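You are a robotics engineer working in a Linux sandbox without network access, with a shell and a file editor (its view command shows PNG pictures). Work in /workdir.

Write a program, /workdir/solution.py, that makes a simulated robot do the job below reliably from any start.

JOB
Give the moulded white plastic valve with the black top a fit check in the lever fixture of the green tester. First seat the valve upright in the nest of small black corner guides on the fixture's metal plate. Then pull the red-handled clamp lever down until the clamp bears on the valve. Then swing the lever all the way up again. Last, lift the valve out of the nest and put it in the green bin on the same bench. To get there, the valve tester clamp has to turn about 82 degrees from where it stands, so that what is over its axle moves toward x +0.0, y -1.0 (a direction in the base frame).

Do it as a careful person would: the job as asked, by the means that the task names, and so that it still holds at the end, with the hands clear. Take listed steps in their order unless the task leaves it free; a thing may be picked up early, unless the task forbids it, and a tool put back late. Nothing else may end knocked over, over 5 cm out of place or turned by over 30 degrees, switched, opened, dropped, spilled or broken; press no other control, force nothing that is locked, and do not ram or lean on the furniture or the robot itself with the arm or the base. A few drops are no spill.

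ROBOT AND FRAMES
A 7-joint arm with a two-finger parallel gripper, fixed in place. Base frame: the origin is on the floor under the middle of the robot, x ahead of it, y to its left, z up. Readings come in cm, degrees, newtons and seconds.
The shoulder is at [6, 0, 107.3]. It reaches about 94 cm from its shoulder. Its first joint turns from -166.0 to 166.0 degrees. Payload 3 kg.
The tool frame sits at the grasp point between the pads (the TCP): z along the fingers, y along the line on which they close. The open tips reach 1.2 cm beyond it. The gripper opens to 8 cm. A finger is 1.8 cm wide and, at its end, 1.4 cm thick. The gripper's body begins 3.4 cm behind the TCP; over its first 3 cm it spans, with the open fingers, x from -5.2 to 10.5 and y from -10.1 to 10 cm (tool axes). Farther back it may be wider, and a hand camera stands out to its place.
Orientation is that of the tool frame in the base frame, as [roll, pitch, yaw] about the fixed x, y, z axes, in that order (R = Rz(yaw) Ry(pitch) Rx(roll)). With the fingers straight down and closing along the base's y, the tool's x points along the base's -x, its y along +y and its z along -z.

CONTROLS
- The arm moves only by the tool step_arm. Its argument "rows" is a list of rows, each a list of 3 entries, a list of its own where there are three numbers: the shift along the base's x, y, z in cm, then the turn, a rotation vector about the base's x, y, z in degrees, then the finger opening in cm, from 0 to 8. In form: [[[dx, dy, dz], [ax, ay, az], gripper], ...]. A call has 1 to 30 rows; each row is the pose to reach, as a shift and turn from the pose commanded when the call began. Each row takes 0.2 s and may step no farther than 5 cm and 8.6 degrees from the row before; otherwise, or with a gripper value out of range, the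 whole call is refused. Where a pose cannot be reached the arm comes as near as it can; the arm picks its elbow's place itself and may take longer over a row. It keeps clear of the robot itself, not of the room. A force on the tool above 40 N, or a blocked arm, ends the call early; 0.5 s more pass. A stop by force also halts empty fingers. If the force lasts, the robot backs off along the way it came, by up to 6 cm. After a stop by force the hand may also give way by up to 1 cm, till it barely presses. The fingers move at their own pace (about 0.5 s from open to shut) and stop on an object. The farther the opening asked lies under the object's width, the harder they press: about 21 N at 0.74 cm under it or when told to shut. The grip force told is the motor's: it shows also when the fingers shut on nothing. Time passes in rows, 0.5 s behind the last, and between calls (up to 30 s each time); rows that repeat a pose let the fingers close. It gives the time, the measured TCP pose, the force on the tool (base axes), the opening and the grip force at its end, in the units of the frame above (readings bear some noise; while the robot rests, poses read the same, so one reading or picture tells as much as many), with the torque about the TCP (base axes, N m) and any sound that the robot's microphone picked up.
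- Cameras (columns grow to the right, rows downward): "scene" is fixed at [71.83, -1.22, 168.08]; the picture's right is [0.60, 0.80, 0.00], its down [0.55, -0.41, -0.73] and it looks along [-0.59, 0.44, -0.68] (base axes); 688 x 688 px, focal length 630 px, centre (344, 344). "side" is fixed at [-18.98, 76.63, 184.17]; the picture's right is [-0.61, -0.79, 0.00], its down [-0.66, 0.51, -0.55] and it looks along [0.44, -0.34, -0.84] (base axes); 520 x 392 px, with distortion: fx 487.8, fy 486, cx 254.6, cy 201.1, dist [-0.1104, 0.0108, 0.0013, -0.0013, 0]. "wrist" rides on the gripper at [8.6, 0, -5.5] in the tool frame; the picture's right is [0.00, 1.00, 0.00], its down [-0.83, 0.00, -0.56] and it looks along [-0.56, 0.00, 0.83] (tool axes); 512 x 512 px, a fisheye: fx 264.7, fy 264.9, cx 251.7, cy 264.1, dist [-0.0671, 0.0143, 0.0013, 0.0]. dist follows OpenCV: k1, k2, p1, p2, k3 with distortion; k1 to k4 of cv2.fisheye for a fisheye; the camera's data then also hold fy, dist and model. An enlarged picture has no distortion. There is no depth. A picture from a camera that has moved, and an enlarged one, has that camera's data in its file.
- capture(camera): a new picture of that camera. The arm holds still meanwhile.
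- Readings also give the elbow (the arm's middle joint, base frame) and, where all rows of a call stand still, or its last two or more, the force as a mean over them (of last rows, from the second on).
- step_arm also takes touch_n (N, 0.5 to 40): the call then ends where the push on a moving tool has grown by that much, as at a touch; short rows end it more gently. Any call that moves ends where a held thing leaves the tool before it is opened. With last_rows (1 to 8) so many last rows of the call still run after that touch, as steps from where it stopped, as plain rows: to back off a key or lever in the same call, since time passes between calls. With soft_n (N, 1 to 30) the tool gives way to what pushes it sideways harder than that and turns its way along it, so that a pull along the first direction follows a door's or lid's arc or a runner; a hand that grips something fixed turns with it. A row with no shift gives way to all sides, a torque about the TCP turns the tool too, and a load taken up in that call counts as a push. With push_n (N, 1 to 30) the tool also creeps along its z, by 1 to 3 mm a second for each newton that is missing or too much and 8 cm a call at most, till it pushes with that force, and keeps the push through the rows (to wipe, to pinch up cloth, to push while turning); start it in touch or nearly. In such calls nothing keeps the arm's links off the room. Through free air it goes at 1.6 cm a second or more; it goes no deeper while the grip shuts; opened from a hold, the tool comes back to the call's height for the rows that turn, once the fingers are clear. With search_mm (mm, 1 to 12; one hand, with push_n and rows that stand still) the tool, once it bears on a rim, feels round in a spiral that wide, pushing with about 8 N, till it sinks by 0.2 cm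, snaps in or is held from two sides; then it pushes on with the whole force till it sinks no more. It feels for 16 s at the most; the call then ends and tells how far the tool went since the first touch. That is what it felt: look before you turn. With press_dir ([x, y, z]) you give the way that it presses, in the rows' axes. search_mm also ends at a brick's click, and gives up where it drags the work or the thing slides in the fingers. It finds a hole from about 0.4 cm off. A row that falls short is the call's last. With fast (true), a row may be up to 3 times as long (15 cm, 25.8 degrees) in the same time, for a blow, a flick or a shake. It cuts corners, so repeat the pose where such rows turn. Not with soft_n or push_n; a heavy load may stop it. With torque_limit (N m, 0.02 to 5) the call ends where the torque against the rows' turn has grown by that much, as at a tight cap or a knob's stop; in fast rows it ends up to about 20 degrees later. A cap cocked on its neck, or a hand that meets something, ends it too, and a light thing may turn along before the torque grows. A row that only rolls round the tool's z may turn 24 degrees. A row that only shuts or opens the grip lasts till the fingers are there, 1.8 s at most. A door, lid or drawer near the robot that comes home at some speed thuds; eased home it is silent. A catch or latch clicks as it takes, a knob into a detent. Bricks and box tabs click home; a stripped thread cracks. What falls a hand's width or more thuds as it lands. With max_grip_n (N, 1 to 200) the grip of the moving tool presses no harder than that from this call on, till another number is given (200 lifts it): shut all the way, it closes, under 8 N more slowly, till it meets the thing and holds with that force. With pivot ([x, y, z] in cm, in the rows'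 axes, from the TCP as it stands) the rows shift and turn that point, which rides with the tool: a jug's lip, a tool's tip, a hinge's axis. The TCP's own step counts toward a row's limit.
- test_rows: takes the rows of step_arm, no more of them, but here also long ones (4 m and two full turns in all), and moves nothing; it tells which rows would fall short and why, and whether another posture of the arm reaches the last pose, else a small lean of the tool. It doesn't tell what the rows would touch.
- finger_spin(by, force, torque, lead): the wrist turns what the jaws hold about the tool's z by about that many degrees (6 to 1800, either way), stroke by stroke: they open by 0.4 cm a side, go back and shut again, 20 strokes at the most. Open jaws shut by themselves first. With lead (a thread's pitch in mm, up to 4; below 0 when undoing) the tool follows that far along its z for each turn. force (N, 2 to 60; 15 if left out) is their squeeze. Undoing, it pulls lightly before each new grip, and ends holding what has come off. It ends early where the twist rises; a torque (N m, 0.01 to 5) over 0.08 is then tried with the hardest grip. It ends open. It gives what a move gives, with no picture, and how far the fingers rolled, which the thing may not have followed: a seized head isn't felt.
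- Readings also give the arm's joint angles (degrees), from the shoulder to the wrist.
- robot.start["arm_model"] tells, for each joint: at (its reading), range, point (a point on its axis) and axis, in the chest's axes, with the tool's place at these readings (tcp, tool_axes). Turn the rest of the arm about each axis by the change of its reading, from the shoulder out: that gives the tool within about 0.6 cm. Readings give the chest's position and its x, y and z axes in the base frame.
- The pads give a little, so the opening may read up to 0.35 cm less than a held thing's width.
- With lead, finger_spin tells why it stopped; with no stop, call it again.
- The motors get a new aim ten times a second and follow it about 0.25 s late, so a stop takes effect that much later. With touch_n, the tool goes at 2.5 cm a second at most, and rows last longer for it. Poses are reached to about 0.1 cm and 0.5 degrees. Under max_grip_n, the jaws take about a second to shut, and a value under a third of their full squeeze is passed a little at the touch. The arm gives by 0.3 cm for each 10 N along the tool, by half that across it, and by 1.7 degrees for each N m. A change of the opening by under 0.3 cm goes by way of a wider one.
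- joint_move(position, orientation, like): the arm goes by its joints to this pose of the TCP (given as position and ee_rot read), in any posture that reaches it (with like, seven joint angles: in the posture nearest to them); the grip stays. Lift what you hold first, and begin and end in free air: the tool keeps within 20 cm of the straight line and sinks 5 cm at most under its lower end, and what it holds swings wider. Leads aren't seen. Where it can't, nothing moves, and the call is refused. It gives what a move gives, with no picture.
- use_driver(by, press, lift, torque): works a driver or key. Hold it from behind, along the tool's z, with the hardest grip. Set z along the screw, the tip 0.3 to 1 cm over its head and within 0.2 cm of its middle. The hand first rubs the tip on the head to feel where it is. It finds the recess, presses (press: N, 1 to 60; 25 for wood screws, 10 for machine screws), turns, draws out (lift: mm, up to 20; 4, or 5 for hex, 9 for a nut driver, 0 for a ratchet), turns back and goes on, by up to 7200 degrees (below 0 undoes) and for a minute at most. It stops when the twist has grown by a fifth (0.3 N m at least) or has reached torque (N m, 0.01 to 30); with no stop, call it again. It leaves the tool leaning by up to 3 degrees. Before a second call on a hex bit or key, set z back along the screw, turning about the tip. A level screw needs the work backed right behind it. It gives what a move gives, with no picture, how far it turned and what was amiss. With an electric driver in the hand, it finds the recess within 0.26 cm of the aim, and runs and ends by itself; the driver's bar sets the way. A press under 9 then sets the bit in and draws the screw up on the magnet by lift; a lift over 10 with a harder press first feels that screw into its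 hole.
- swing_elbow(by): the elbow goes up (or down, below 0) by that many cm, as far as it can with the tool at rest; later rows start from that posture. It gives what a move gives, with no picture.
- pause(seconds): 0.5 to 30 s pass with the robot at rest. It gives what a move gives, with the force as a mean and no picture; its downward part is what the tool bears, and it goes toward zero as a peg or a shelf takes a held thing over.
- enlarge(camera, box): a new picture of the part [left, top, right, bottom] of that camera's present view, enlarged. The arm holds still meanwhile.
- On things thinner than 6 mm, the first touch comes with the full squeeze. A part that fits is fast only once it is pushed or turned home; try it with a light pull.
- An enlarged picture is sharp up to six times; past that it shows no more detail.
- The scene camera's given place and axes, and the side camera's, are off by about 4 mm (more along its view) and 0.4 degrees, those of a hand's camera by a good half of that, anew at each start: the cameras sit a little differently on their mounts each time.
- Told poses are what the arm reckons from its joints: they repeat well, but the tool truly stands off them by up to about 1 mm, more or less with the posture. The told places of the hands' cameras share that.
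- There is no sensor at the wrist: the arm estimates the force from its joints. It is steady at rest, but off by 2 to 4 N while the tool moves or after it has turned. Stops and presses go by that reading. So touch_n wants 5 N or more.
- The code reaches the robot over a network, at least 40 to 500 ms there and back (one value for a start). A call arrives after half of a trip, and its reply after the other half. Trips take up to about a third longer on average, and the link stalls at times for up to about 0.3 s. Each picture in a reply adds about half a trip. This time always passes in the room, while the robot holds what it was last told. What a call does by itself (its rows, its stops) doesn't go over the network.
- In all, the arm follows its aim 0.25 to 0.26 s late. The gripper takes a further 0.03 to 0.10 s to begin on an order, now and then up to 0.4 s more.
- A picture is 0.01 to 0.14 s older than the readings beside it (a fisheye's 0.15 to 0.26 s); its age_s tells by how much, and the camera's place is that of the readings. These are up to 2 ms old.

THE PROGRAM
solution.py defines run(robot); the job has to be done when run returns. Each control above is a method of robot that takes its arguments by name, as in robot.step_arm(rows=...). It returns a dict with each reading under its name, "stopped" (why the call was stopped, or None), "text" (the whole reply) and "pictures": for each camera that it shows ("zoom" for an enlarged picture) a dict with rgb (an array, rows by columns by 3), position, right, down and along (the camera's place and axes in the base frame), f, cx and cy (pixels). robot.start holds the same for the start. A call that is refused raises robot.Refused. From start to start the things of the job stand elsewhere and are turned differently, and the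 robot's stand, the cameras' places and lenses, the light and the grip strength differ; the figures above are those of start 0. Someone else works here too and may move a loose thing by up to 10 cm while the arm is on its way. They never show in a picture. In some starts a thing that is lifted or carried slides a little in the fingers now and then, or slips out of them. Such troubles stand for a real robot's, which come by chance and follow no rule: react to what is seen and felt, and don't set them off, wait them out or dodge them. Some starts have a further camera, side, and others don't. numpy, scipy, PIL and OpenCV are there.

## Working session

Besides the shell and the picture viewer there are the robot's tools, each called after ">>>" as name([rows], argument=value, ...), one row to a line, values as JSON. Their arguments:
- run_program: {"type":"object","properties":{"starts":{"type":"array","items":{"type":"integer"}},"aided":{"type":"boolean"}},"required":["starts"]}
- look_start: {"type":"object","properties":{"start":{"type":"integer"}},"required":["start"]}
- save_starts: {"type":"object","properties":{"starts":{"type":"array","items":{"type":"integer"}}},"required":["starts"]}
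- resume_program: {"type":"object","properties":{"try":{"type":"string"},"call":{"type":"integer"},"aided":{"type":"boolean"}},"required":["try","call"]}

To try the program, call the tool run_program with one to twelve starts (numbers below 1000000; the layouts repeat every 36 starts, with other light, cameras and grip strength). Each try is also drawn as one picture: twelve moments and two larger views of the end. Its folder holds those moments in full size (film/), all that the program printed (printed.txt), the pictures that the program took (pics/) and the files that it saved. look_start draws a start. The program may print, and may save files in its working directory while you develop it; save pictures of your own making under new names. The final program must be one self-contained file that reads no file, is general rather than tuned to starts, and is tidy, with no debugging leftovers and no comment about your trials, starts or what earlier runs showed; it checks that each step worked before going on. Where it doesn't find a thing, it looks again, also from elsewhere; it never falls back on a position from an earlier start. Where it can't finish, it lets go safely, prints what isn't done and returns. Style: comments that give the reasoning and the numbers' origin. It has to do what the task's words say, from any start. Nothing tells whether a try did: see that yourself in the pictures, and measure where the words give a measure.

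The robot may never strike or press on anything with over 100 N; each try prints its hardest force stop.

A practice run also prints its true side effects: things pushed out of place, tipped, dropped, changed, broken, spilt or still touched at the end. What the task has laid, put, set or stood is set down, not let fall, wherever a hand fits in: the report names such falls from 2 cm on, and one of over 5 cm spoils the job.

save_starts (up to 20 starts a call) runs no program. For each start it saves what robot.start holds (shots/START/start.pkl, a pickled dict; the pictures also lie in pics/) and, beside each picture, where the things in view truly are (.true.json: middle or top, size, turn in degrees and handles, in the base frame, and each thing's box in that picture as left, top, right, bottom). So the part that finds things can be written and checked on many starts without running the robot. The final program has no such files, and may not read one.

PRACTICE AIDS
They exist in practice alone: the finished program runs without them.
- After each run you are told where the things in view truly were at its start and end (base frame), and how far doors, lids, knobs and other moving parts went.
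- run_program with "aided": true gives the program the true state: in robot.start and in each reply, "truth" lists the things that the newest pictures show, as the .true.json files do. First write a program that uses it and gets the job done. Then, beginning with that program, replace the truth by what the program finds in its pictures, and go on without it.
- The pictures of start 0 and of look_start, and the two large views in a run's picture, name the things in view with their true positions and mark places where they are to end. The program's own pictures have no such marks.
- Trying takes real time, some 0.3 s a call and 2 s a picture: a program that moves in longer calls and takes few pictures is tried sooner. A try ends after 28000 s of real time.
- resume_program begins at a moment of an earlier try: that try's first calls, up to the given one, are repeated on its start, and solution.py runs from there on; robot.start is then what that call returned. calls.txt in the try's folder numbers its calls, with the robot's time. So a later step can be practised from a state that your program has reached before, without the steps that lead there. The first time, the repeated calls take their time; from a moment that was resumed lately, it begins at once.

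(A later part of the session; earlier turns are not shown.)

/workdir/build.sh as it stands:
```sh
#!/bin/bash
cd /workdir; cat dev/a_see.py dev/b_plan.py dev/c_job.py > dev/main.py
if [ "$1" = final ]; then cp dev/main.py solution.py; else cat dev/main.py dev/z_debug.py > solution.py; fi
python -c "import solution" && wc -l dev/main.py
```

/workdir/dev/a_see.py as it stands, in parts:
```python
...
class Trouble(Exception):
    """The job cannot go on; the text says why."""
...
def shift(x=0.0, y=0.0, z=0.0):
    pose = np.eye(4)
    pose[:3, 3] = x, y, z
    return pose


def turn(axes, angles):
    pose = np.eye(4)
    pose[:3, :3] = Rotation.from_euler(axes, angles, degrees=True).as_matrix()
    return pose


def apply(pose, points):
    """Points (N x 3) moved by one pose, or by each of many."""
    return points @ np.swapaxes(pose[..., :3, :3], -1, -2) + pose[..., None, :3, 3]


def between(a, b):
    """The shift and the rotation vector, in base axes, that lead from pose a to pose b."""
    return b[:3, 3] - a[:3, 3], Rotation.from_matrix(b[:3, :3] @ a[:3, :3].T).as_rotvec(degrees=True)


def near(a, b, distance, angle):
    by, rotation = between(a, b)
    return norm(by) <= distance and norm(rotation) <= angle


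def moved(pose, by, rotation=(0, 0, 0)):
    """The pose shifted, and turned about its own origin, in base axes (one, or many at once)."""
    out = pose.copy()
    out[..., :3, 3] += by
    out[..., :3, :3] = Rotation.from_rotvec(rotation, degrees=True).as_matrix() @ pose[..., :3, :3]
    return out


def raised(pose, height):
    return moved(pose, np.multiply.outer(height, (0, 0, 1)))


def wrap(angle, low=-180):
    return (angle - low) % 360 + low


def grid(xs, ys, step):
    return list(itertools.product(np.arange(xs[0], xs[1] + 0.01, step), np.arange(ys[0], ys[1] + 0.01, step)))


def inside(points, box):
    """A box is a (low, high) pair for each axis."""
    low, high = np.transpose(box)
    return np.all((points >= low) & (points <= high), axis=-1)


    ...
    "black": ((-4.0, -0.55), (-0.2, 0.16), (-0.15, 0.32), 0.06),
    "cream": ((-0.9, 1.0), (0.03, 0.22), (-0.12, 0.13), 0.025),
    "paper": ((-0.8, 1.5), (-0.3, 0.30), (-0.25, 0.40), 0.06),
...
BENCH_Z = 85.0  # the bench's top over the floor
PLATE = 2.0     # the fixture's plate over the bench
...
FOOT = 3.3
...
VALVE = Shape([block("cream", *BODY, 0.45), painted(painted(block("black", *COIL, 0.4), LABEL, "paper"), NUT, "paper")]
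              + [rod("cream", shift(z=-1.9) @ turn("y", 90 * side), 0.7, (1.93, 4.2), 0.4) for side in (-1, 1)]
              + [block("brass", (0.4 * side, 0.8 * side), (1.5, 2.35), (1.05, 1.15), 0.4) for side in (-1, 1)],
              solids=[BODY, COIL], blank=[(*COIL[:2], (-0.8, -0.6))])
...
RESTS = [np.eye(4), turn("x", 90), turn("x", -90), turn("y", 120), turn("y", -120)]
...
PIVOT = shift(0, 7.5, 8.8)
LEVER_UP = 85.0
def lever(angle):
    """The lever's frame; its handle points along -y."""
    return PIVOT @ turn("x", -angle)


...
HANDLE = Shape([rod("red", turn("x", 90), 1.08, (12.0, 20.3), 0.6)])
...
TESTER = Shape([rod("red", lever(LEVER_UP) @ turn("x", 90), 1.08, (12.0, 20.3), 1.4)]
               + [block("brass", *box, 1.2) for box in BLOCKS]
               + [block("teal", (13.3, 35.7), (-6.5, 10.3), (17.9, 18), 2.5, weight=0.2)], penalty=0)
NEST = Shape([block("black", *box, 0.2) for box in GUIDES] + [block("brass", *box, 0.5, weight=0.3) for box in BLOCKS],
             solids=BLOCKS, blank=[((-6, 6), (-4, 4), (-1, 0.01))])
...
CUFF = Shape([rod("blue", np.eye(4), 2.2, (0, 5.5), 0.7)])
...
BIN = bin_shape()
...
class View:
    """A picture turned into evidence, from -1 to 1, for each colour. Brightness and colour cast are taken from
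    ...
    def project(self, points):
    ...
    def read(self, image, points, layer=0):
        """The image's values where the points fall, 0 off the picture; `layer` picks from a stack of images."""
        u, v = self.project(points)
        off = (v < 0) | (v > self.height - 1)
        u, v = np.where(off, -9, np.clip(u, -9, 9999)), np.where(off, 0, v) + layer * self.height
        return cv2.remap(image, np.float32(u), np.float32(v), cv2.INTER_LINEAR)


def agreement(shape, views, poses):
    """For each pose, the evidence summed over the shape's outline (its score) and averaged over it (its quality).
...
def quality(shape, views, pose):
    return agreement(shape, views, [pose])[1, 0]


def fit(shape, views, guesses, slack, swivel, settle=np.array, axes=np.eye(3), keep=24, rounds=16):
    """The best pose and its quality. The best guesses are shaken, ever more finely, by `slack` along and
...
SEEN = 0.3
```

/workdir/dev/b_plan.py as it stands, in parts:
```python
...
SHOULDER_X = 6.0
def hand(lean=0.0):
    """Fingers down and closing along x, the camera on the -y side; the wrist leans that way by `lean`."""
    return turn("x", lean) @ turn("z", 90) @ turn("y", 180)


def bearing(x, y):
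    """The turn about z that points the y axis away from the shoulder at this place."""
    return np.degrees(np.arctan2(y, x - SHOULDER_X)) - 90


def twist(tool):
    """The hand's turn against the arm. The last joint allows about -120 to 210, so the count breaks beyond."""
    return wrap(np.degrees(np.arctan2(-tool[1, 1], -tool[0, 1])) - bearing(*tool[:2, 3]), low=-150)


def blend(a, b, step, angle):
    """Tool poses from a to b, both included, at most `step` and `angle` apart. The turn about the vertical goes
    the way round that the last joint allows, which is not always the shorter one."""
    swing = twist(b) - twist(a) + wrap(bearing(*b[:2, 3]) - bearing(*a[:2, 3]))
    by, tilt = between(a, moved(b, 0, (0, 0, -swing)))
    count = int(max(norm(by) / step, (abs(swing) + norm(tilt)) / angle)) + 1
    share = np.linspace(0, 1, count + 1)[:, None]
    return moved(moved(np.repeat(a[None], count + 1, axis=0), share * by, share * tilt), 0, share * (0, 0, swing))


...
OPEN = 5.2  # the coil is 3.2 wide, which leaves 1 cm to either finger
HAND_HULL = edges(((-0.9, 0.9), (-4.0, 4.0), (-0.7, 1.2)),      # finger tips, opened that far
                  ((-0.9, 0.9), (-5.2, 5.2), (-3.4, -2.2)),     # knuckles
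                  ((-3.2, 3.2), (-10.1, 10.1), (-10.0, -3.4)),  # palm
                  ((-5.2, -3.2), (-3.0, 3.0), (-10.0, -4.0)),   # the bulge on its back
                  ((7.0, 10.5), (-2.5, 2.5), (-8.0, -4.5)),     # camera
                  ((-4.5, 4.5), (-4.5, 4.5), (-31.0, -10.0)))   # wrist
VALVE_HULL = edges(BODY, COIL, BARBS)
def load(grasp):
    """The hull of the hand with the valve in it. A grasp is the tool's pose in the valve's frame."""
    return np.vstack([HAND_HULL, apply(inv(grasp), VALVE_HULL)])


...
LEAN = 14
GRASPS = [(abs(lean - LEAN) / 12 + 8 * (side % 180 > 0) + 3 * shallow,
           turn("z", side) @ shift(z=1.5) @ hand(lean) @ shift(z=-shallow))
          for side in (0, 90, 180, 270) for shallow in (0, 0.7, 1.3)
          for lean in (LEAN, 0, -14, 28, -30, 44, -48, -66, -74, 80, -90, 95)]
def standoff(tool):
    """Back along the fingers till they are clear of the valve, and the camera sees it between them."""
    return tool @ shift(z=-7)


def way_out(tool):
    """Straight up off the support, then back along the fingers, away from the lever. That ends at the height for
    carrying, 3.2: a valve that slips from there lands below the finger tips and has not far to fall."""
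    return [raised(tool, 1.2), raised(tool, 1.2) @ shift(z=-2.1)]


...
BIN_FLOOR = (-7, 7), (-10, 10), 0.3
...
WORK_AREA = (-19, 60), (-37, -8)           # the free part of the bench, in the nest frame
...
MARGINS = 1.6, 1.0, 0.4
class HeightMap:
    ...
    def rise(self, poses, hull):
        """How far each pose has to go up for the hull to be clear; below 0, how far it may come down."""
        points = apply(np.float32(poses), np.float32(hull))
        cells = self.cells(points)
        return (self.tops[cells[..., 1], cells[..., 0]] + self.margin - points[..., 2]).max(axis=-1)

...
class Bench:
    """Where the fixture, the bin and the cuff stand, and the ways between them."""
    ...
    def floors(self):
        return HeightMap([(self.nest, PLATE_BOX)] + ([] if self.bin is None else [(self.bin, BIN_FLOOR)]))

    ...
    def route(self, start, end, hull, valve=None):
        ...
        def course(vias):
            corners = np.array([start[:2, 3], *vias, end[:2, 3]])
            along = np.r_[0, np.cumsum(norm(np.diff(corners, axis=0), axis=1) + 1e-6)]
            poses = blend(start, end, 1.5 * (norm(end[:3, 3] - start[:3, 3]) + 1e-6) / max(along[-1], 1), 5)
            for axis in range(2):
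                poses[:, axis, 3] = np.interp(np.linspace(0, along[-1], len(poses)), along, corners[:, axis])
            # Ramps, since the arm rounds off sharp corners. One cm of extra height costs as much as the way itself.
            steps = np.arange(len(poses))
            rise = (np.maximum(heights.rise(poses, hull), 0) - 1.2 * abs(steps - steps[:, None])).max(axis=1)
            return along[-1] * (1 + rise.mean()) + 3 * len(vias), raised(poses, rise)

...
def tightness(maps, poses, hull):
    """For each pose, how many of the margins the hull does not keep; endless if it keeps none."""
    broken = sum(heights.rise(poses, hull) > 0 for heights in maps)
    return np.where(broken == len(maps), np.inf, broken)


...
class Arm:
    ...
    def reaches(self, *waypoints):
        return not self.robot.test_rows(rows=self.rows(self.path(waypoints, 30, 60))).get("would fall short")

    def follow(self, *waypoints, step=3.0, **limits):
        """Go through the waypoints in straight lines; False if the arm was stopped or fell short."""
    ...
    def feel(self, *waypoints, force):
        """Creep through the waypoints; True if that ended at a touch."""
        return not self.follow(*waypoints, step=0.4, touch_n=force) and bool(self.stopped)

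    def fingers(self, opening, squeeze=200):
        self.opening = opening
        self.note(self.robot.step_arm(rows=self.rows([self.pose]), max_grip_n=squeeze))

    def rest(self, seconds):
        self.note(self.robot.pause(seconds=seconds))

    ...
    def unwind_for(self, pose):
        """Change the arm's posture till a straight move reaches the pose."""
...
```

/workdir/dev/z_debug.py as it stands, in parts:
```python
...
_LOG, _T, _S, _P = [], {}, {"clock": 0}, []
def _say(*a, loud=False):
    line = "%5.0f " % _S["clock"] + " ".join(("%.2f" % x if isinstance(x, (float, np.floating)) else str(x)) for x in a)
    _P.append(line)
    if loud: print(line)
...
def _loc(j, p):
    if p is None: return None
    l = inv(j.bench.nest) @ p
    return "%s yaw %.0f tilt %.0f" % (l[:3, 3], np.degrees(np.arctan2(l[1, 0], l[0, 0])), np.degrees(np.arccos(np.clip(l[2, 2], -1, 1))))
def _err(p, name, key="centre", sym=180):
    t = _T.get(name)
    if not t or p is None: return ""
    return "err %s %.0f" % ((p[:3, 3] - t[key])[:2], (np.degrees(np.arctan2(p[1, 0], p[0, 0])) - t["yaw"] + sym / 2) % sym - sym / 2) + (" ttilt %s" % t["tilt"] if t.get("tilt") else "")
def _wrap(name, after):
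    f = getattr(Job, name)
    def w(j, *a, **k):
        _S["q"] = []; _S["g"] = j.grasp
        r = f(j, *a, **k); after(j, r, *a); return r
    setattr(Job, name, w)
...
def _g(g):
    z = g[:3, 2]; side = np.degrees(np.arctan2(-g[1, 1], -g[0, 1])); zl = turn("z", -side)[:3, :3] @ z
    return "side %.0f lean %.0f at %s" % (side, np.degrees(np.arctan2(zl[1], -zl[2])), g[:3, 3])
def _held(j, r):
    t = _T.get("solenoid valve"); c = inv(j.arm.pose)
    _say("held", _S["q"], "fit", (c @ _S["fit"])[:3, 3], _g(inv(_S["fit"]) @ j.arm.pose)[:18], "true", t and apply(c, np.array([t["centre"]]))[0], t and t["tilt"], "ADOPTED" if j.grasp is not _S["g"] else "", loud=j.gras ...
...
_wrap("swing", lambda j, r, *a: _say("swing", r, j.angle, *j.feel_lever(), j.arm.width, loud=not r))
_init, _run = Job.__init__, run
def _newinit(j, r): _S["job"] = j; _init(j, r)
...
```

```bash
cd /workdir && python - <<'E'
s=open('dev/a_see.py').read()
s=s.replace('"cream": ((-0.9, 1.0), (0.03, 0.22), (-0.12, 0.13), 0.025)','"cream": ((-1.0, 1.0), (0.03, 0.22), (-0.12, 0.30), 0.025)')
open('dev/a_see.py','w').write(s)
s=open('dev/b_plan.py').read()
s=s.replace('''def blend(a, b, step, angle):
    """Tool poses from a to b, both included, at most `step` and `angle` apart. The turn about the vertical goes
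    the way round that the last joint allows, which is not always the shorter one."""''','''def blend(a, b, step, angle, length=0):
    """Tool poses from a to b, both included, at most `step` and `angle` apart (and enough for a way of `length`).
    The turn about the vertical goes the way round that the last joint allows, which may be the longer one."""''')
s=s.replace("count = int(max(norm(by) / step, (abs","count = int(max(norm(by) / step, length / step, (abs")
s=s.replace("blend(start, end, 1.5 * (norm(end[:3, 3] - start[:3, 3]) + 1e-6) / max(along[-1], 1), 5)","blend(start, end, 1.5, 5, along[-1])")
open('dev/b_plan.py','w').write(s)
E
cat > dev/c_job.py <<'E'

# ---------------------------------------------------------------- the job
STEPS = ["seat the valve in the nest", "pull the clamp down on it", "swing the lever up", "put the valve in the bin"]
# Places to look from, in the nest frame. The first shows the whole work area; the others are nearer its ends.
OUTLOOKS = [shift(8, -22, 32) @ hand(), shift(-4, -26, 24) @ hand(), shift(32, -26, 28) @ hand()]
AT_NEST = shift(0, -9, 15) @ hand(LEAN)  # all four guides are in view from here
GRIP_RADIUS = 18.3                       # from the lever's axle: the outer part of the red handle
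ATTEMPTS = 12                            # for each move of the valve, regrips and slips included


def both_ways(pose):
    """Turned by half about its own z, the valve grips and fits alike, and the bin looks nearly alike."""
    return [pose, pose @ turn("z", 180)]


class Job:
    def __init__(self, robot):
        self.robot, self.arm = robot, Arm(robot)
        self.mount = self.arm.pose, View(robot.start["pictures"]["wrist"])
        self.bench = self.tint = None
        self.valve = None      # its pose, while it is known to stand free
        self.grasp = None      # the tool's pose in its frame, while it is in the fingers
        self.angle = LEVER_UP  # the lever's, as last seen or felt
        self.done = 0          # how many of the steps

    # ------------------------------------------------ looking
    def view(self, picture, tint=None):
        return View(picture, self.bench and self.bench.spots(((-18, 55), (-36, 6)), 1), tint)

    def look(self, camera="wrist"):
        picture = self.robot.capture(camera=camera)["pictures"][camera]
        return self.view(picture, self.tint if camera == "wrist" else None)

    def zoom(self, point, radius):
        """The hand camera's enlarged picture of what lies within the radius of the point."""
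        tool, camera = self.mount  # the camera rides on the tool, so its first picture serves to aim it
        point = apply(tool @ inv(self.arm.pose), np.array([point]))
        centre = np.ravel(camera.project(point))
        half = radius * camera.lens["f"] / norm(point - camera.position)
        box = np.clip(np.r_[centre - half, centre + half], 0, [camera.width, camera.height] * 2)
        if min(box[2:] - box[:2]) < half:
            return self.look()
        return self.view(self.robot.enlarge(camera="wrist", box=[int(b) for b in box])["pictures"]["zoom"], self.tint)

    def find_fixture(self):
        """Roughly in the first pictures, then from above, then close up."""
        # The fixture faces the robot, give or take, and is within its reach.
        guesses = [shift(x, y, BENCH_Z + PLATE) @ turn("z", yaw) for x, y in grid((-84, 96), (-90, 90), 6)
                   for yaw in range(0, 360, 30)
                   if 40 < np.hypot(x - SHOULDER_X, y) < 90 and abs(wrap(bearing(x, y) - yaw)) < 80]
        views = [View(picture) for picture in self.robot.start["pictures"].values()]
        for swing in (-35, 70, None):
            nest, match = fit(TESTER, views, guesses, (4, 4, 0), (0, 0, 12), keep=60)
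            if match > SEEN:
                break
            if swing is None:
                raise Trouble("the tester is not to be seen")
            # Swinging about the shoulder gives the hand camera a new view and takes the arm out of the others'.
            self.arm.follow(shift(SHOULDER_X) @ turn("z", swing) @ shift(-SHOULDER_X) @ self.arm.pose)
            views = [self.look(camera) for camera in self.robot.start["pictures"]]
        self.bench = Bench(nest)
        self.arm.unwind_for(nest @ OUTLOOKS[0])
        for outlook in OUTLOOKS:
            if self.fit_nest(self.survey(outlook), slack=2.5):
                self.travel(self.bench.nest @ AT_NEST)
                if self.fit_nest(self.zoom(self.bench.nest[:3, 3], 11), slack=1.0):
                    return
        raise Trouble("the nest is not to be seen")

    def fit_nest(self, view, slack):
        guesses = [self.bench.nest @ shift(x, y) @ turn("z", yaw * slack)
                   for x, y in grid((-slack, slack), (-slack, slack), slack / 4) for yaw in (-2, 0, 2)]
        nest, match = fit(NEST, [view], guesses, (0.3, 0.3, 0), (0, 0, 2), keep=6, rounds=12)
        if match > 0.2:  # the guides are thin, and blur from afar
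            self.bench.nest = nest
        return match > 0.2

    def survey(self, outlook):
        """Go to the outlook and find the bin and the cuff from there."""
        self.travel(self.bench.nest @ outlook)
        self.tint = None
        view = self.look()
        self.tint = view.tint
        self.find_loose_things([view], gain=0)
        return view

    def find_loose_things(self, views, gain):
        """Someone may have moved the bin or the cuff. In views where the hand hides a part of them, a new place
        counts only if it matches better than the old one by the gain."""
        for name, shape, step, yaws in (("bin", BIN, 5, range(0, 360, 45)), ("cuff", CUFF, 2, [0])):
            old = getattr(self.bench, name)
            to_beat = SEEN if old is None or not gain else max(SEEN, quality(shape, views, old) + gain)
            if to_beat < 0.9:
                guesses = [shift(*spot) @ turn("z", yaw) for spot in self.bench.spots(WORK_AREA, step) for yaw in yaws]
                new, _ = fit(shape, views, guesses, (step / 2, step / 2, 0), (0, 0, 15), keep=8, rounds=6)
                new, match = fit(shape, views, both_ways(new), (1, 1, 0), (0, 0, 4), rounds=8)
                if match > to_beat:
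                    setattr(self.bench, name, new)

    def sight_valve(self, point):
        """Look closely for the valve about this point; whether it is there."""
        views, settle = [self.zoom(point, 9)], self.bench.floors().settle
        guesses = [shift(point[0] + x, point[1] + y) @ turn("z", yaw) @ rest
                   for x, y in grid((-2, 2), (-2, 2), 2) for yaw in range(0, 360, 30) for rest in RESTS]
        valve, match = fit(VALVE, views, guesses, (1, 1, 0), (0, 0, 12), settle, keep=30)
        # It may also lean on something; that is believed only if it explains the picture clearly better.
        leaning, leaning_match = fit(VALVE, views, both_ways(valve), (0.7, 0.7, 0), (15, 15, 10), settle)
        if leaning_match > match + 0.1:
            valve, match = leaning, leaning_match
        self.valve = valve if match > SEEN else None
        return match > SEEN

    def search_valve(self):
        """From each outlook in turn, look closely at the three places where most cream and black meet."""
        spots = np.vstack([self.bench.spots(area, 1) for area in (WORK_AREA, ((-19, 10), (-7, 5)))]) + (0, 0, FOOT)
        for outlook in OUTLOOKS:
            view = self.survey(outlook)
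            # The blur is about the coil's half width in pixels, as seen from there.
            cream, black = (cv2.GaussianBlur(view.evidence[name].clip(0), (0, 0), 10) for name in ("cream", "black"))
            ranked = spots[np.argsort(-view.read(np.minimum(cream, black), spots[None])[0])]
            for _ in range(3):
                if self.sight_valve(ranked[0]):
                    return
                ranked = ranked[norm(ranked - ranked[0], axis=1) > 6]
        raise Trouble("the valve is not to be seen")

    def check_grasp(self, view):
        """The valve may slide or swing between the pads. The fit is good to about 0.6 cm and 6 degrees."""
        tool = self.arm.pose
        expected = tool @ inv(self.grasp)
        valve, match = fit(VALVE, [view], both_ways(expected), (0.5, 0.2, 0.5), (0, 8, 0), axes=tool[:3, :3])
        valve = min(both_ways(valve), key=lambda pose: norm(between(pose, expected)[1]))
        valve = moved(valve, tool[:3, 1] * (between(valve, expected)[0] @ tool[:3, 1]))  # the pads keep it centred
        if match > 0.6 and not near(valve, expected, 0.9, 10):
            self.grasp = inv(valve) @ tool

    def seated(self):
        """Seen from where the nest was measured, so that the camera's own error drops out: upright, along the
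        nest, and within the 0.8 of play that the guides leave it."""
        seat = self.bench.nest @ shift(z=FOOT)
        self.travel(self.bench.nest @ AT_NEST)
        return self.sight_valve(seat[:3, 3]) and any(near(self.valve, pose, 0.7, 8) for pose in both_ways(seat))

    def binned(self):
        """Seen from above, with the hand clear: its centre is within the walls and under the rim."""
        self.search_valve()
        return inside((inv(self.bench.bin) @ self.valve)[:3, 3], ((-6, 6), (-9, 9), (0, 5)))

    # ------------------------------------------------ choosing how to take the valve and where to put it
    def nest_places(self):
        """Poses for the valve, each with a cost."""
        return [(0, pose) for pose in both_ways(self.bench.nest @ shift(z=FOOT))]

    def bin_places(self):
        return [(abs(y), self.bench.bin @ shift(0, y, BIN_FLOOR[2] + FOOT) @ turn("z", yaw))
                for y in (0, -2.5, 2.5) for yaw in range(0, 360, 20)]

    def free_places(self):
        """Upright in front of the plate, where every grasp has room and is within reach."""
        return [(np.hypot(x + 2, y + 21) / 3, self.bench.nest @ shift(x, y, FOOT - PLATE) @ turn("z", yaw))
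                for x, y in grid((-12, 8), (-26, -21), 5) for yaw in range(0, 360, 30)]

    def best_places(self, places, grasp, tool, maps):
        """The six cheapest places that have room for the hand. A hand turned far against the arm comes near the
        joints' limits, and the farther it has to turn from `tool`, the longer the valve is in the air."""
        costs, places = map(np.array, zip(*places))
        puts = places @ grasp
        twists = np.array([twist(put) for put in puts])
        costs = (costs + tightness(maps, raised(places, MARGINS[0] + 0.5), VALVE_HULL) + tightness(maps, puts, HAND_HULL)
                 + (twists / 100) ** 2 + abs(twists - twist(tool)) / 100)
        return [(costs[i], places[i]) for i in np.argsort(costs)[:6] if np.isfinite(costs[i])]

    def choose_grasp(self, places):
        """The cheapest grasp that has room and is within reach, both at the valve and at one of the places."""
        maps, choices = self.bench.maps(), []
        for cost, grasp in GRASPS:
            pick = self.valve @ grasp
            cost += tightness(maps, [pick, pick @ shift(z=-3), standoff(pick)], HAND_HULL).max() + (twist(pick) / 100) ** 2
            if np.isfinite(cost):
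                choices += [(cost + more, grasp, place) for more, place in self.best_places(places, grasp, pick, maps)]
        for _, grasp, place in sorted(choices, key=lambda choice: choice[0])[:80]:
            pick, put = self.valve @ grasp, place @ grasp
            if self.arm.reaches(standoff(pick), pick, way_out(pick)[1], way_out(put)[1], put, standoff(put)):
                return grasp
        return None

    def choose_place(self, places):
        """The same for the valve as it sits in the fingers now."""
        for _, place in self.best_places(places, self.grasp, self.arm.pose, self.bench.maps()):
            put = place @ self.grasp
            if self.arm.reaches(way_out(put)[1], put, standoff(put)):
                return place
        return None

    # ------------------------------------------------ moving the valve
    def travel(self, pose):
        """With the hand empty."""
        self.arm.opening = OPEN
        if not near(self.arm.pose, pose, 0.3, 1):
            if not self.arm.follow(*self.bench.route(self.arm.pose, pose, HAND_HULL, self.valve)):
                raise Trouble(f"the arm did not get through ({self.arm.stopped or 'out of reach'})")

    def holding(self):
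        return self.grasp is not None and 2.4 < self.arm.width < 4.2  # the coil or the body, either way round

    def pick(self, grasp):
        """False if the valve is not where it was taken to be, or the fingers did not get it."""
        arm, expected = self.arm, self.valve
        self.travel(standoff(expected @ grasp))
        if not self.sight_valve(expected[:3, 3]):
            return False
        for valve in both_ways(self.valve):
            if near(valve, expected, 1.2, 15):
                if arm.follow(standoff(valve @ grasp), valve @ grasp, step=1.0, touch_n=10):
                    arm.fingers(0)
                    self.grasp = grasp
                self.valve = None
                if self.holding() and arm.follow(*way_out(arm.pose)):
                    return True
                self.let_go()
        return False

    def carry(self, places):
        """Take the valve to one of the places and lower it till it stands there. The way is made in legs of about
        12 cm, with a look after each; False if the valve is lost, or no place is left to go to."""
        arm = self.arm
        for _ in range(16):
            place = self.choose_place(places()) if self.holding() else None
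            if place is None:
                return False
            put = place @ self.grasp
            low, over = way_out(put)
            if near(arm.pose, over, 0.6, 3):
                # The foot meets its support 1.2 below `low`; a touch sooner than that is something else.
                if arm.follow(over, low, step=1.0, touch_n=8):
                    arm.feel(raised(put, -1.2), force=6)
                if near(arm.pose, put, 1.3, 5):
                    return self.holding()
                arm.follow(over)
            else:
                route = self.bench.route(arm.pose, over, load(self.grasp))
                if not arm.follow(*(route[:9] if len(route) > 12 else route)):
                    return False
            if self.holding():
                views = [self.look(), self.look("scene")]
                self.check_grasp(views[0])
                self.find_loose_things(views, gain=0.2)
        return False

    def let_go(self):
        """Open the hand and draw it back; a valve still in it is first lowered onto what is under it."""
        arm = self.arm
        if self.holding():
            drop = self.bench.floors().rise(arm.pose @ inv(self.grasp), VALVE_HULL)
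            if drop < -1.4:
                arm.feel(raised(arm.pose, drop - 1), force=6)
            self.valve = arm.pose @ inv(self.grasp)
        self.grasp = None
        arm.fingers(OPEN)
        arm.follow(standoff(arm.pose))

    def bring(self, places, arrived):
        """Move the valve till it has been set down in one of the places, not dropped there, and is seen to stay."""
        for _ in range(ATTEMPTS):
            if self.valve is None:
                self.search_valve()
            # Where no one grasp serves both ends, the valve is stood up on the bench and taken anew.
            for goal in (places, self.free_places):
                grasp = self.choose_grasp(goal())
                if grasp is not None:
                    break
            else:
                raise Trouble("the valve lies where the hand cannot take it")
            if self.pick(grasp):
                placed = self.carry(goal)
                if not placed and self.holding():
                    self.carry(self.free_places)
                self.let_go()
                if placed and goal is places and arrived():
                    return
        raise Trouble("the valve did not get there")

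    # ------------------------------------------------ working the lever
    def on_handle(self, angle, radius=GRIP_RADIUS, aside=0.0):
        """The fingers pinch the handle from its sides and let it turn between the pads. Leaning from 30 to 42, the
        hand keeps off the lever while it is up, and off the valve and the bench while it is down."""
        point = (lever(angle) @ shift(aside, -radius))[:3, 3]
        return self.bench.nest @ shift(*point) @ hand(np.interp(angle, (0, LEVER_UP), (42, 30)))

    def off_handle(self):
        return moved(self.on_handle(self.angle) @ shift(z=-5), -3 * self.bench.nest[:3, 1])

    def sight_lever(self):
        """The picture gives the angle to about 2 degrees, so it overrules what is known only by more than 3."""
        angles = np.arange(-5, 95, 0.5)
        poses = [self.bench.nest @ lever(angle) for angle in angles]
        scores, matches = agreement(HANDLE, [self.look(), self.look("scene")], poses)
        best = scores.argmax()
        if matches[best] > SEEN and abs(angles[best] - self.angle) > 3:
            self.angle = angles[best]

    def has_handle(self):
        return 1.6 < self.arm.width < 2.8  # it is 2.2 thick

    def take_handle(self):
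        self.travel(self.off_handle())
        self.sight_lever()
        if self.arm.follow(self.off_handle(), self.on_handle(self.angle), step=1.0, touch_n=10):
            self.arm.fingers(0, squeeze=20)  # light enough for the handle to turn between the pads

    def leave_handle(self):
        self.arm.fingers(OPEN)
        self.arm.follow(self.off_handle())
        self.sight_lever()

    def feel_lever(self):
        """Note the lever's angle from where the hand is; the hand's place and the force in the lever's frame."""
        _, y, z = (inv(self.bench.nest @ PIVOT) @ self.arm.pose)[:3, 3]
        self.angle = np.degrees(np.arctan2(z, -y))
        frame = self.bench.nest @ lever(self.angle)
        return (inv(frame) @ self.arm.pose)[:3, 3], self.arm.force @ frame[:3, :3]

    def arc(self, by):
        """The way on by so many degrees. The axle is known to some millimetres only, so each arc begins where the
        hand is and yields to the strain on it: 0.02 cm per N, the arm's own give, beyond the reading's 4 N error."""
        place, force = self.feel_lever()
        aside, inward, _ = place + 0.02 * (force - np.clip(force, -4, 4))
        return [self.on_handle(self.angle + a, -inward, aside) for a in np.linspace(0, by, int(abs(by) / 4) + 2)[1:]]

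    def swing(self, end):
        """Swing the lever toward this angle till it is stopped; False if the handle is lost or nothing stops it."""
        way = np.sign(end - 45)
        for _ in range(14):
            if not self.has_handle():
                return False
            _, force = self.feel_lever()
            left = way * (end - self.angle)
            if way * force[2] < -7:  # more than the reading's error and the lever's friction together
                self.arm.rest(1.0)
                return True
            if left < -5:
                return False
            if left > 10:
                self.arm.follow(*self.arc(way * min(18, left - 8)), touch_n=25)
            elif self.arm.feel(*self.arc(way * (left + 6)), force=8):
                self.arm.follow(*self.arc(way * 0.7))  # 2 mm on: a true stop answers that with about 10 N
        return False

    def work_lever(self, end):
        """True if the lever has met a stop within 4 degrees of this angle."""
        for _ in range(3):
            if not self.has_handle():
                self.take_handle()
            if self.swing(end):
                return abs(self.angle - end) < 4
            self.leave_handle()
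        return False

    def lower_lever(self):
        return self.work_lever(0)  # the clamp meets the valve's top with the lever about level

    def raise_lever(self):
        for _ in range(2):
            stopped = self.work_lever(LEVER_UP)
            self.leave_handle()
            if stopped and self.angle > LEVER_UP - 4:
                return
        raise Trouble("the lever does not go all the way up")

    # ------------------------------------------------ the steps in their order
    def check_fit(self):
        """The clamp has borne on the valve if it was stopped there, and the valve was seated before and after."""
        for _ in range(3):
            self.done = 0
            self.bring(self.nest_places, self.seated)
            self.done = 1
            bore = self.lower_lever()
            self.done += bore
            self.raise_lever()
            if self.seated() and bore:
                self.done = 3
                return
        raise Trouble("the clamp does not come down on the valve")

    def store_valve(self):
        for outlook in OUTLOOKS:
            self.survey(outlook)
            if self.bench.bin is not None:
                self.bring(self.bin_places, self.binned)
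                self.done = 4
                return
        raise Trouble("the bin is not to be seen")


def run(robot):
    job = Job(robot)
    try:
        job.find_fixture()
        job.check_fit()
        job.store_valve()
    except (Trouble, robot.Refused) as why:
        print(f"Stopped: {why}. Not done: {'; '.join(STEPS[job.done:])}.")
        job.let_go()
E
python - <<'E'
s=open('/workdir/dev/z_debug.py').read()
a=s.index('def _held');b=s.index('_init, _run')
s=s[:a]+'''def _held(j, r, *a):
    t = _T.get("solenoid valve"); c = inv(j.arm.pose); f = min(both_ways(_S["fit"]), key=lambda p: norm(between(p, j.arm.pose @ inv(j.grasp))[1]))
    _say("held", _S["q"], "fit", (c @ f)[:3, 3], _g(inv(f) @ j.arm.pose)[:18], "true", t and apply(c, np.array([t["centre"]]))[0], t and t["tilt"], "tcp", _loc(j, j.arm.pose)[:20], "ADOPTED" if j.grasp is not _S["g"] else "", loud=j.grasp is not _S["g"])
def _loose(j, r, *a):
    b = j.bench; now = (b.bin, b.cuff); old = _S.get("loose", (None, None)); _S["loose"] = now
    mv = any(o is not None and norm(between(o, n)[0]) > 1.5 for o, n in zip(old, now))
    if mv or len(a[0]) == 1 or any(o is not n for o, n in zip(old, now)):
        _say("loose", _S["q"][1::2], "bin", _loc(j, b.bin), _err(b.bin, "parts bin", sym=360), "cuff", b.cuff is not None and (inv(b.nest) @ b.cuff)[:2, 3], "MOVED" * mv, loud=mv)
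_wrap("fit_nest", lambda j, r, *a: _say("nest", _S["q"], _err(j.bench.nest, "valve tester nest", "top", 360)))
_wrap("find_loose_things", _loose)
_wrap("sight_valve", lambda j, r, *a: _say("valve", _S["q"], _loc(j, j.valve), _err(j.valve, "solenoid valve"), loud=j.valve is None or j.valve[2, 2] < .99))
_wrap("check_grasp", _held)
_wrap("choose_grasp", lambda j, r, *a: _say("grasp", r is not None and (_g(r), round(twist(j.valve @ r))), len(a[0]), loud=r is None or "lean 14 " not in _g(r)))
_wrap("pick", lambda j, r, *a: _say("pick", r, j.arm.width, loud=not r))
_wrap("carry", lambda j, r, *a: _say("carry", r, j.arm.width, _loc(j, j.arm.pose)[:22], j.arm.force, loud=not r))
_wrap("sight_lever", lambda j, r, *a: _say("lever", j.angle, _T.get("valve tester clamp", {}).get("now")))
_wrap("arc", lambda j, r, *a: _say("  arc", j.angle, a[0], *j.feel_lever(), j.arm.width))
_wrap("swing", lambda j, r, *a: _say("swing", r, j.angle, j.feel_lever()[1], j.arm.width, loud=not r))
_wrap("seated", lambda j, r, *a: _say("seated", r, loud=not r))
_wrap("binned", lambda j, r, *a: _say("binned", r, loud=not r))
'''+s[b:]
open('/workdir/dev/z_debug.py','w').write(s)
E
./build.sh
```

```text
960 dev/main.py
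```

>>> run_program(starts=[24,79], aided=true)

```text
start 24: the program ran to its end; ended at 227 s after 128 calls; force stops 0; side effects: none; picture: runs/016_start24/film.png
truly, at the start (base frame, cm): solenoid valve middle [28.0, 43.4, 88.3], turned 37.0 degrees; valve tester nest top [20.0, 68.0, 87.0], turned 0.0 degrees; valve tester clamp middle [20.0, 74.5, 106.8], turned to 85.0 degrees (shut -3.0, open 85.0); parts bin middle [54.8, 40.8, 88.0], turned 55.0 degrees
truly, at the end (base frame, cm): solenoid valve middle [55.3, 40.9, 88.6], turned 135.0 degrees; valve tester nest top [20.0, 68.0, 87.0], turned 0.0 degrees; valve tester clamp middle [20.0, 74.5, 106.8], turned to 85.0 degrees (shut -3.0, open 85.0); parts bin middle [54.8, 40.8, 88.0], turned 55.0 degrees; valve tester power switch middle [36.7, 59.9, 95.0], turned to 90.0 degrees (shut 0.0, open 90.0); valve tester air dial middle [44.5, 59.9, 95.0], turned to 0.0 degrees (shut 0.0, open 120.0); valve tester start button middle [52.3, 60.4, 95.0], slid to -0.0 (shut 0.0, open 0.4); valve tester right sealing cup middle [27.0, 68.0, 88.7], slid to -0.0 (shut 0.0, open 2.6); hose cuff middle [6.0, 38.5, 87.7], turned 90.0 degrees; valve tester left sealing cup middle [13.0, 68.0, 88.7], slid to -0.0 (shut 0.0, open 2.6)
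truly, parts that move: valve tester clamp turns from -3 (shut) to 85 (open) degrees: 85 at the start, -0.6 to 85 on the way, 85 at the end; valve tester power switch turns from 0 (shut) to 90 (open) degrees: 90 at the start, 90 to 90 on the way, 90 at the end; valve tester air dial turns from 0 (shut) to 120 (open) degrees: 0 at the start, 0 to 0 on the way, 0 at the end; valve tester start button slides from 0 (shut) to 4 (open) mm: -0 at the start, -0 to -0 on the way, -0 at the end; valve tester right sealing cup slides from 0 (shut) to 26 (open) mm: -0 at the start, -0 to -0 on the way, -0 at the end; valve tester left sealing cup slides from 0 (shut) to 26 (open) mm: -0 at the start, -0 to -0 on the way, -0 at the end; valve bench top drawer slides from 0 (shut) to 382 (open) mm: 0 at the start, 0 to 0 on the way, 0 at the end; valve bench middle drawer slides from 0 (shut) to 382 (open) mm: 0 at the start, 0 to 0 on the way, 0 at the end
   45 STOP stopped in row 10: the held thing left the tool; the command [19.2 59.6 94.4]
   45 carry False 0.00 [-0.9 -8.1  7.4] yaw - [ 1.5 -0.6  2.2]
   52 valve [0.61, 0.63] [  0.6 -20.   -0.4] yaw 22 tilt 90 err [ 0.2 -0.3] -0 ttilt 90
   52 grasp ('side 180 lean 44 at [0.  0.5 2. ]', -139) 2
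   65 valve [0.78, 0.8] [  0.5 -20.1  -0.4] yaw -158 tilt 90 err [ 0.  -0.4] -1 ttilt 90
  196 held [0.89] fit [-0.1 -0.1  2. ] side 180 lean 31 a true [0.5 0.  1.5] 0 tcp [  0.1 -12.2   7.7]  ADOPTED

start 79: the program ran to its end; ended at 313 s after 192 calls; force stops 0; side effects: none; picture: runs/016_start79/film.png
truly, at the start (base frame, cm): solenoid valve middle [11.2, 43.1, 88.3], turned -31.0 degrees; valve tester nest top [15.0, 63.0, 87.0], turned 0.0 degrees; valve tester clamp middle [15.0, 69.5, 106.8], turned to 85.0 degrees (shut -3.0, open 85.0); parts bin middle [47.4, 43.9, 88.0], turned -9.0 degrees; hose cuff middle [1.0, 32.4, 87.7], turned 90.0 degrees; cable offcut middle [-41.0, 34.1, 85.4]; cable offcut middle [-41.0, 41.0, 85.4]
truly, at the end (base frame, cm): solenoid valve middle [46.9, 44.3, 88.6], turned -8.0 degrees; valve tester nest top [15.0, 63.0, 87.0], turned 0.0 degrees; valve tester clamp middle [15.0, 69.5, 106.8], turned to 85.0 degrees (shut -3.0, open 85.0); parts bin middle [47.4, 43.9, 88.0], turned -9.0 degrees; valve tester power switch middle [31.7, 54.9, 95.0], turned to 90.0 degrees (shut 0.0, open 90.0); valve tester air dial middle [39.5, 54.9, 95.0], turned to 0.0 degrees (shut 0.0, open 120.0); valve tester start button middle [47.3, 55.4, 95.0], slid to -0.0 (shut 0.0, open 0.4); hose cuff middle [1.0, 32.4, 87.7], turned 90.0 degrees; valve tester left sealing cup middle [8.0, 63.0, 88.7], slid to -0.0 (shut 0.0, open 2.6)
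truly, parts that move: valve tester clamp turns from -3 (shut) to 85 (open) degrees: 85 at the start, -0.7 to 85 on the way, 85 at the end; valve tester power switch turns from 0 (shut) to 90 (open) degrees: 90 at the start, 90 to 90 on the way, 90 at the end; valve tester air dial turns from 0 (shut) to 120 (open) degrees: 0 at the start, 0 to 0 on the way, 0 at the end; valve tester start button slides from 0 (shut) to 4 (open) mm: -0 at the start, -0 to -0 on the way, -0 at the end; valve tester left sealing cup slides from 0 (shut) to 26 (open) mm: -0 at the start, -0 to -0 on the way, -0 at the end; valve bench top drawer slides from 0 (shut) to 382 (open) mm: 0 at the start, 0 to 0 on the way, 0 at the end; valve tester right sealing cup slides from 0 (shut) to 26 (open) mm: -0 at the start, -0 to -0 on the way, -0 at the end; valve bench middle drawer slides from 0 (shut) to 382 (open) mm: 0 at the start, 0 to 0 on the way, 0 at the end
  106 swing False 9.65 [-0.6  0.7  0.1] 2.18
  153 swing False -1.19 [-0.2  2.   5.6] 2.18
  205 swing False 35.64 [ 2.7 -1.5 -1.6] 2.18
```

```bash
cd /workdir && cut -c1-150 runs/016_start24/trace.txt | grep -v "arc " ; echo; cut -c1-130 runs/016_start79/trace.txt | sed -n 1,75p
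```

```text
   10 loose [0.92, 0.87] bin [ 37.3 -25.1  -2. ] yaw 59 tilt 0 err [-0.1 -0.6] 0 cuff [-10.7 -30.6] 
   10 nest [0.39] err [ 0.3 -0.5] -0
   16 nest [0.59] err [ 0.1 -0.4] 0
   22 loose [0.93, 0.87] bin [ 34.6 -27.4  -2. ] yaw 55 tilt 0 err [-0.1 -0.4] 0 cuff [-13.8 -29.2] 
   22 valve [0.82, 0.81] [  8.  -24.4   1.3] yaw 36 tilt 0 err [ 0.1 -0.2] -1
   22 grasp ('side -0 lean 14 at [0.  0.  1.5]', 63) 2
   29 valve [0.79, 0.78] [  7.8 -24.4   1.3] yaw 37 tilt 0 err [-0.  -0.1] 0
   37 pick True 3.19
   40 held [0.93] fit [0.1 0.  1.8] side -0 lean 17 at true [ 0.3 -0.   1.6] 0 tcp [ -2.5 -19.3   6.8]  
   45 STOP stopped in row 10: the held thing left the tool; the command [19.2 59.6 94.4]
   45 carry False 0.00 [-0.9 -8.1  7.4] yaw - [ 1.5 -0.6  2.2]
   52 loose [0.93, 0.87] bin [ 34.5 -27.4  -2. ] yaw 55 tilt 0 err [-0.1 -0.5] -0 cuff [-13.9 -29.3] 
   52 valve [0.61, 0.63] [  0.6 -20.   -0.4] yaw 22 tilt 90 err [ 0.2 -0.3] -0 ttilt 90
   52 grasp ('side 180 lean 44 at [0.  0.5 2. ]', -139) 2
   65 valve [0.78, 0.8] [  0.5 -20.1  -0.4] yaw -158 tilt 90 err [ 0.  -0.4] -1 ttilt 90
   73 pick True 3.19
   76 held [0.95] fit [ 1.1 -0.1  2. ] side 180 lean 45 a true [1.3 0.1 1.9] 76 tcp [  0.7 -20.    3.6]  
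   81 held [0.94] fit [ 1.  -0.1  2.1] side 180 lean 45 a true [1.4 0.1 1.9] 61 tcp [  0.6 -16.6   4.4]  
   87 held [0.95] fit [ 0.9 -0.1  2.3] side 180 lean 48 a true [1.3 0.1 1.8] 47 tcp [  0.4 -13.2   6.2]  
   92 held [0.79] fit [ 1.4 -0.1  1.5] side 180 lean 45 a true [1.3 0.1 1.9] 32 tcp [ 0.2 -9.7  6.8] yaw 
   97 held [0.92] fit [ 1.  -0.1  2.2] side 180 lean 46 a true [1.3 0.1 1.8] 18 tcp [ 0.1 -6.2  7.3] yaw 
  103 held [0.93] fit [ 1.  -0.2  2.2] side 180 lean 47 a true [1.2 0.  1.9] 1 tcp [ 0.  -2.   7.9] yaw 
  108 carry True 3.19 [ 0.1 -0.5  5.5] yaw - [ 0.8 -0.4  0.1]
  113 valve [0.79, 0.8] [ 0.2 -0.1  3.3] yaw -178 tilt 0 err [ 0.1 -0.1] 3
  113 seated True
  119 lever 85.00 85.00
  146 swing True -1.31 [-1.3 -0.2  7.5] 2.20
  165 swing True 85.21 [-0.1  0.7 -9. ] 2.20
  168 lever 85.21 85.00
  172 valve [0.79, 0.79] [ 0.2 -0.1  3.3] yaw -178 tilt 0 err [ 0.1 -0.1] 2
  172 seated True
  178 loose [0.93, 0.87] bin [ 34.6 -27.3  -2. ] yaw 55 tilt 0 err [-0.  -0.4] 0 cuff [-13.8 -29.2] 
  178 grasp ('side 180 lean 14 at [0.  0.  1.5]', 14) 54
  185 valve [0.78, 0.78] [0.2 0.  3.3] yaw -178 tilt 0 err [0.1 0. ] 2
  193 pick True 3.19
  196 held [0.89] fit [-0.1 -0.1  2. ] side 180 lean 31 a true [0.5 0.  1.5] 0 tcp [  0.1 -12.2   7.7]  ADOPTED
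  201 held [0.9] fit [ 0.  -0.2  1.8] side 180 lean 28 a true [0.5 0.  1.5] 5 tcp [ 10.6 -17.6   7.3]  
  206 held [0.89] fit [ 0.1 -0.2  1.8] side 180 lean 29 a true [0.5 0.1 1.6] 11 tcp [ 21.2 -22.9  10.7]  
  211 held [0.52] fit [-0.8 -0.2  2.5] side 180 lean 26 a true [ 0.4 -0.   1.6] 16 tcp [ 33.1 -28.9   6.3]  
  216 carry True 3.19 [ 33.8 -28.    3.5] ya [1.5 1.9 0.3]
  226 loose [0.79, 0.88] bin [ 34.4 -27.5  -2. ] yaw 55 tilt 0 err [-0.3 -0.6] 0 cuff [-13.8 -29.1] 
  226 valve [0.46, 0.48] [ 35.3 -26.9   1.6] yaw 135 tilt 0 err [ 0.1 -0.1] 1
  226 binned True
  226 cpu 49.25

    0   short row 1, 2 (row 1: the arm would meet the robot's body; short by 9.4 cm and 20.0 degrees; another posture of the
    6   short row 1, 2, 3 (row 1: the arm would meet the robot's body; short by 7.2 cm and 4.0 degrees; another posture of t
   23 loose [0.89, 0.83] bin [ 32.5 -18.8  -2. ] yaw -9 tilt 0 err [-0.6  0.4] 0 cuff [-13.1 -30.6] 
   23 nest [0.47] err [-0.2  0. ] 0
   29 nest [0.64] err [-0.2  0.1] 0
   34 loose [0.89, 0.83] bin [ 31.9 -19.   -2. ] yaw -9 tilt 0 err [-0.6  0.4] 0 cuff [-13.8 -30.5] 
   34 valve [0.85, 0.85] [ -3.8 -19.8   1.3] yaw -31 tilt 0 err [-0.1  0.1] 1
   34 grasp ('side -0 lean 14 at [0.  0.  1.5]', -24) 2
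   42 valve [0.86, 0.86] [ -3.8 -19.7   1.3] yaw -30 tilt 0 err [-0.1  0.2] 1
   51 pick True 3.20
   54 held [0.91] fit [0.2 0.1 1.6] side -0 lean 17 at true [ 0.6 -0.1  1.4] 0 tcp [-1.8 -8.9  7.2] yaw 
   59 held [0.9] fit [0.3 0.1 1.5] side -0 lean 16 at true [ 0.6 -0.1  1.4] 1 tcp [ 0.  -0.5  8. ] yaw 
   65 carry True 3.20 [0.  0.  4.8] yaw -90  [ 0.9 -0.5 -1.3]
   70 valve [0.83, 0.83] [-0.1  0.   3.3] yaw -1 tilt 0 err [-0.2  0.2] -1
   70 seated True
   75 lever 85.00 85.00
   83   arc 84.80 -18 [  0.2 -18.3   0. ] [ 1.7 -0.3  0.6] 2.18
   86   arc 67.07 -18 [  0.1 -18.3   0. ] [ 3.1 -0.7  0.6] 2.18
   89   arc 48.91 -18 [  0.1 -18.3  -0. ] [ 2.4 -0.1 -0.4] 2.18
   92   arc 30.71 -18 [  0.1 -18.3   0. ] [ 1.6 -3.4  1.7] 2.21
   95   arc 12.88 -4.88 [  0.  -18.3   0. ] [ 0.9 -2.  -0.2] 2.18
   96   arc 10.35 -2.35 [  0.1 -18.3  -0. ] [1.4 2.4 0.2] 2.18
   98   arc 9.88 -15.88 [  0.1 -18.2   0. ] [2.4 4.1 0.5] 2.18
   99   arc 9.58 -0.70 [  0.1 -18.3   0. ] [-0.3  2.1 -0.2] 2.18
  100   arc 9.61 -15.61 [  0.1 -18.3   0. ] [-0.9  1.4 -0.1] 2.18
  101   arc 9.65 -15.65 [  0.1 -18.3   0. ] [-0.5  0.6  0.1] 2.18
  101   arc 9.65 -15.65 [  0.1 -18.3   0. ] [-0.4  0.5  0.1] 2.18
  102   arc 9.65 -15.65 [  0.1 -18.3   0. ] [-0.4  0.6  0.1] 2.18
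  103   arc 9.65 -15.65 [  0.1 -18.3   0. ] [-0.7  0.7  0. ] 2.18
  104   arc 9.65 -15.65 [  0.1 -18.3   0. ] [-0.6  0.8  0.1] 2.18
  105   arc 9.65 -15.65 [  0.1 -18.3   0. ] [-0.6  0.6  0.1] 2.18
  106 swing False 9.65 [-0.6  0.7  0.1] 2.18
  108 lever -0.50 -0.60
  112 lever -0.50 -0.60
  121   arc -0.63 -5.37 [  0.1 -18.2   0. ] [ 0.3 -1.   0. ] 2.18
  122   arc -0.66 -0.70 [  0.1 -18.2   0. ] [0.4 0.9 0.5] 2.18
  123   arc -0.69 -5.31 [  0.1 -18.2   0. ] [-0.5 -0.4  5.2] 2.18
  125   arc -0.69 -0.70 [  0.1 -18.2   0. ] [ 0.4  1.3 -0.1] 2.18
  126   arc -0.75 -5.25 [  0.1 -18.2   0. ] [1.2 2.3 4.7] 2.18
  127   arc -0.82 -0.70 [  0.1 -18.2   0. ] [-1.1  0.1  0.2] 2.18
  128   arc -0.85 -5.15 [  0.1 -18.2   0. ] [0.  2.  3.1] 2.18
  130   arc -0.82 -0.70 [  0.1 -18.2   0. ] [-0.5  0.8  0.1] 2.18
  131   arc -0.88 -5.12 [  0.1 -18.2   0. ] [1.  2.8 3.3] 2.18
  132   arc -0.85 -0.70 [  0.1 -18.2   0. ] [-0.5  0.3  0.6] 2.18
  133   arc -0.91 -5.09 [  0.1 -18.2   0. ] [-0.9  2.   3.9] 2.18
  134   arc -0.88 -0.70 [  0.1 -18.2   0. ] [-1.  -0.8  0.2] 2.18
  135   arc -0.94 -5.06 [  0.1 -18.2   0. ] [-0.6  2.   5.4] 2.18
  136   arc -0.91 -0.70 [  0.1 -18.2  -0. ] [-1.   0.7  0.3] 2.18
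  138   arc -0.94 -5.06 [  0.1 -18.2   0. ] [-2.   2.2  4.5] 2.18
  139   arc -0.91 -0.70 [  0.1 -18.2  -0. ] [-1.5 -0.5  0.4] 2.18
  140   arc -0.97 -5.03 [  0.1 -18.2   0. ] [-0.9  0.7  4.1] 2.18
  141   arc -0.97 -0.70 [  0.1 -18.2   0. ] [-3.  -0.4  0.6] 2.18
  142   arc -1.00 -5.00 [  0.1 -18.3  -0. ] [-0.1  2.2  4.4] 2.18
  143   arc -0.97 -0.70 [  0.  -18.3   0. ] [-1.2 -0.9  0.9] 2.18
  144   arc -1.04 -4.96 [  0.  -18.3   0. ] [ 0.3 -0.3  6.5] 2.18
  145   arc -1.04 -0.70 [  0.1 -18.3   0. ] [-2.6 -0.4  1.3] 2.18
  146   arc -1.07 -4.93 [  0.  -18.3   0. ] [-2.5 -1.4  6.8] 2.21
  148   arc -1.07 -0.70 [  0.1 -18.3   0. ] [-2.2 -0.3 -0.5] 2.18
  148   arc -1.13 -4.87 [  0.1 -18.3  -0. ] [-1.   1.9  5.2] 2.18
  150   arc -1.13 -0.70 [  0.1 -18.3  -0. ] [-0.3  3.   1.1] 2.18
  151   arc -1.19 -4.81 [  0.  -18.3  -0. ] [-0.9  3.2  5.7] 2.18
  152   arc -1.19 -0.70 [  0.  -18.3   0. ] [-1.5  2.5  2. ] 2.18
  153 swing False -1.19 [-0.2  2.   5.6] 2.18
  156 lever -1.22 -0.60
  156 lever -1.22 -0.60
  165   arc -1.41 -4.59 [  0.  -18.3   0. ] [3.8 1.7 0.7] 2.18
  166   arc -1.44 -0.70 [  0.  -18.3   0. ] [1.2 1.3 1.3] 2.18
  167   arc -1.47 -4.53 [  0.  -18.3   0. ] [1.2 0.3 5.4] 2.18
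  168   arc -1.54 -0.70 [  0.  -18.3   0. ] [-0.3  1.1  0.4] 2.18
  170   arc -1.69 -4.31 [  0.  -18.3   0. ] [3.3 1.3 5. ] 2.18
  171   arc -1.72 -0.70 [  0.  -18.3   0. ] [1.1 3.7 1.1] 2.18
  172   arc -1.79 -4.21 [  0.  -18.3   0. ] [3.2 1.4 3.8] 2.18
  173   arc -1.82 -0.70 [  0.  -18.3   0. ] [1.9 3.5 1.6] 2.18
  174   arc -1.85 -4.15 [  0.  -18.3  -0. ] [1.9 4.5 5.1] 2.18
  175   arc -1.82 -0.70 [  0.  -18.3   0. ] [-0.3  2.2  0.2] 2.18
```

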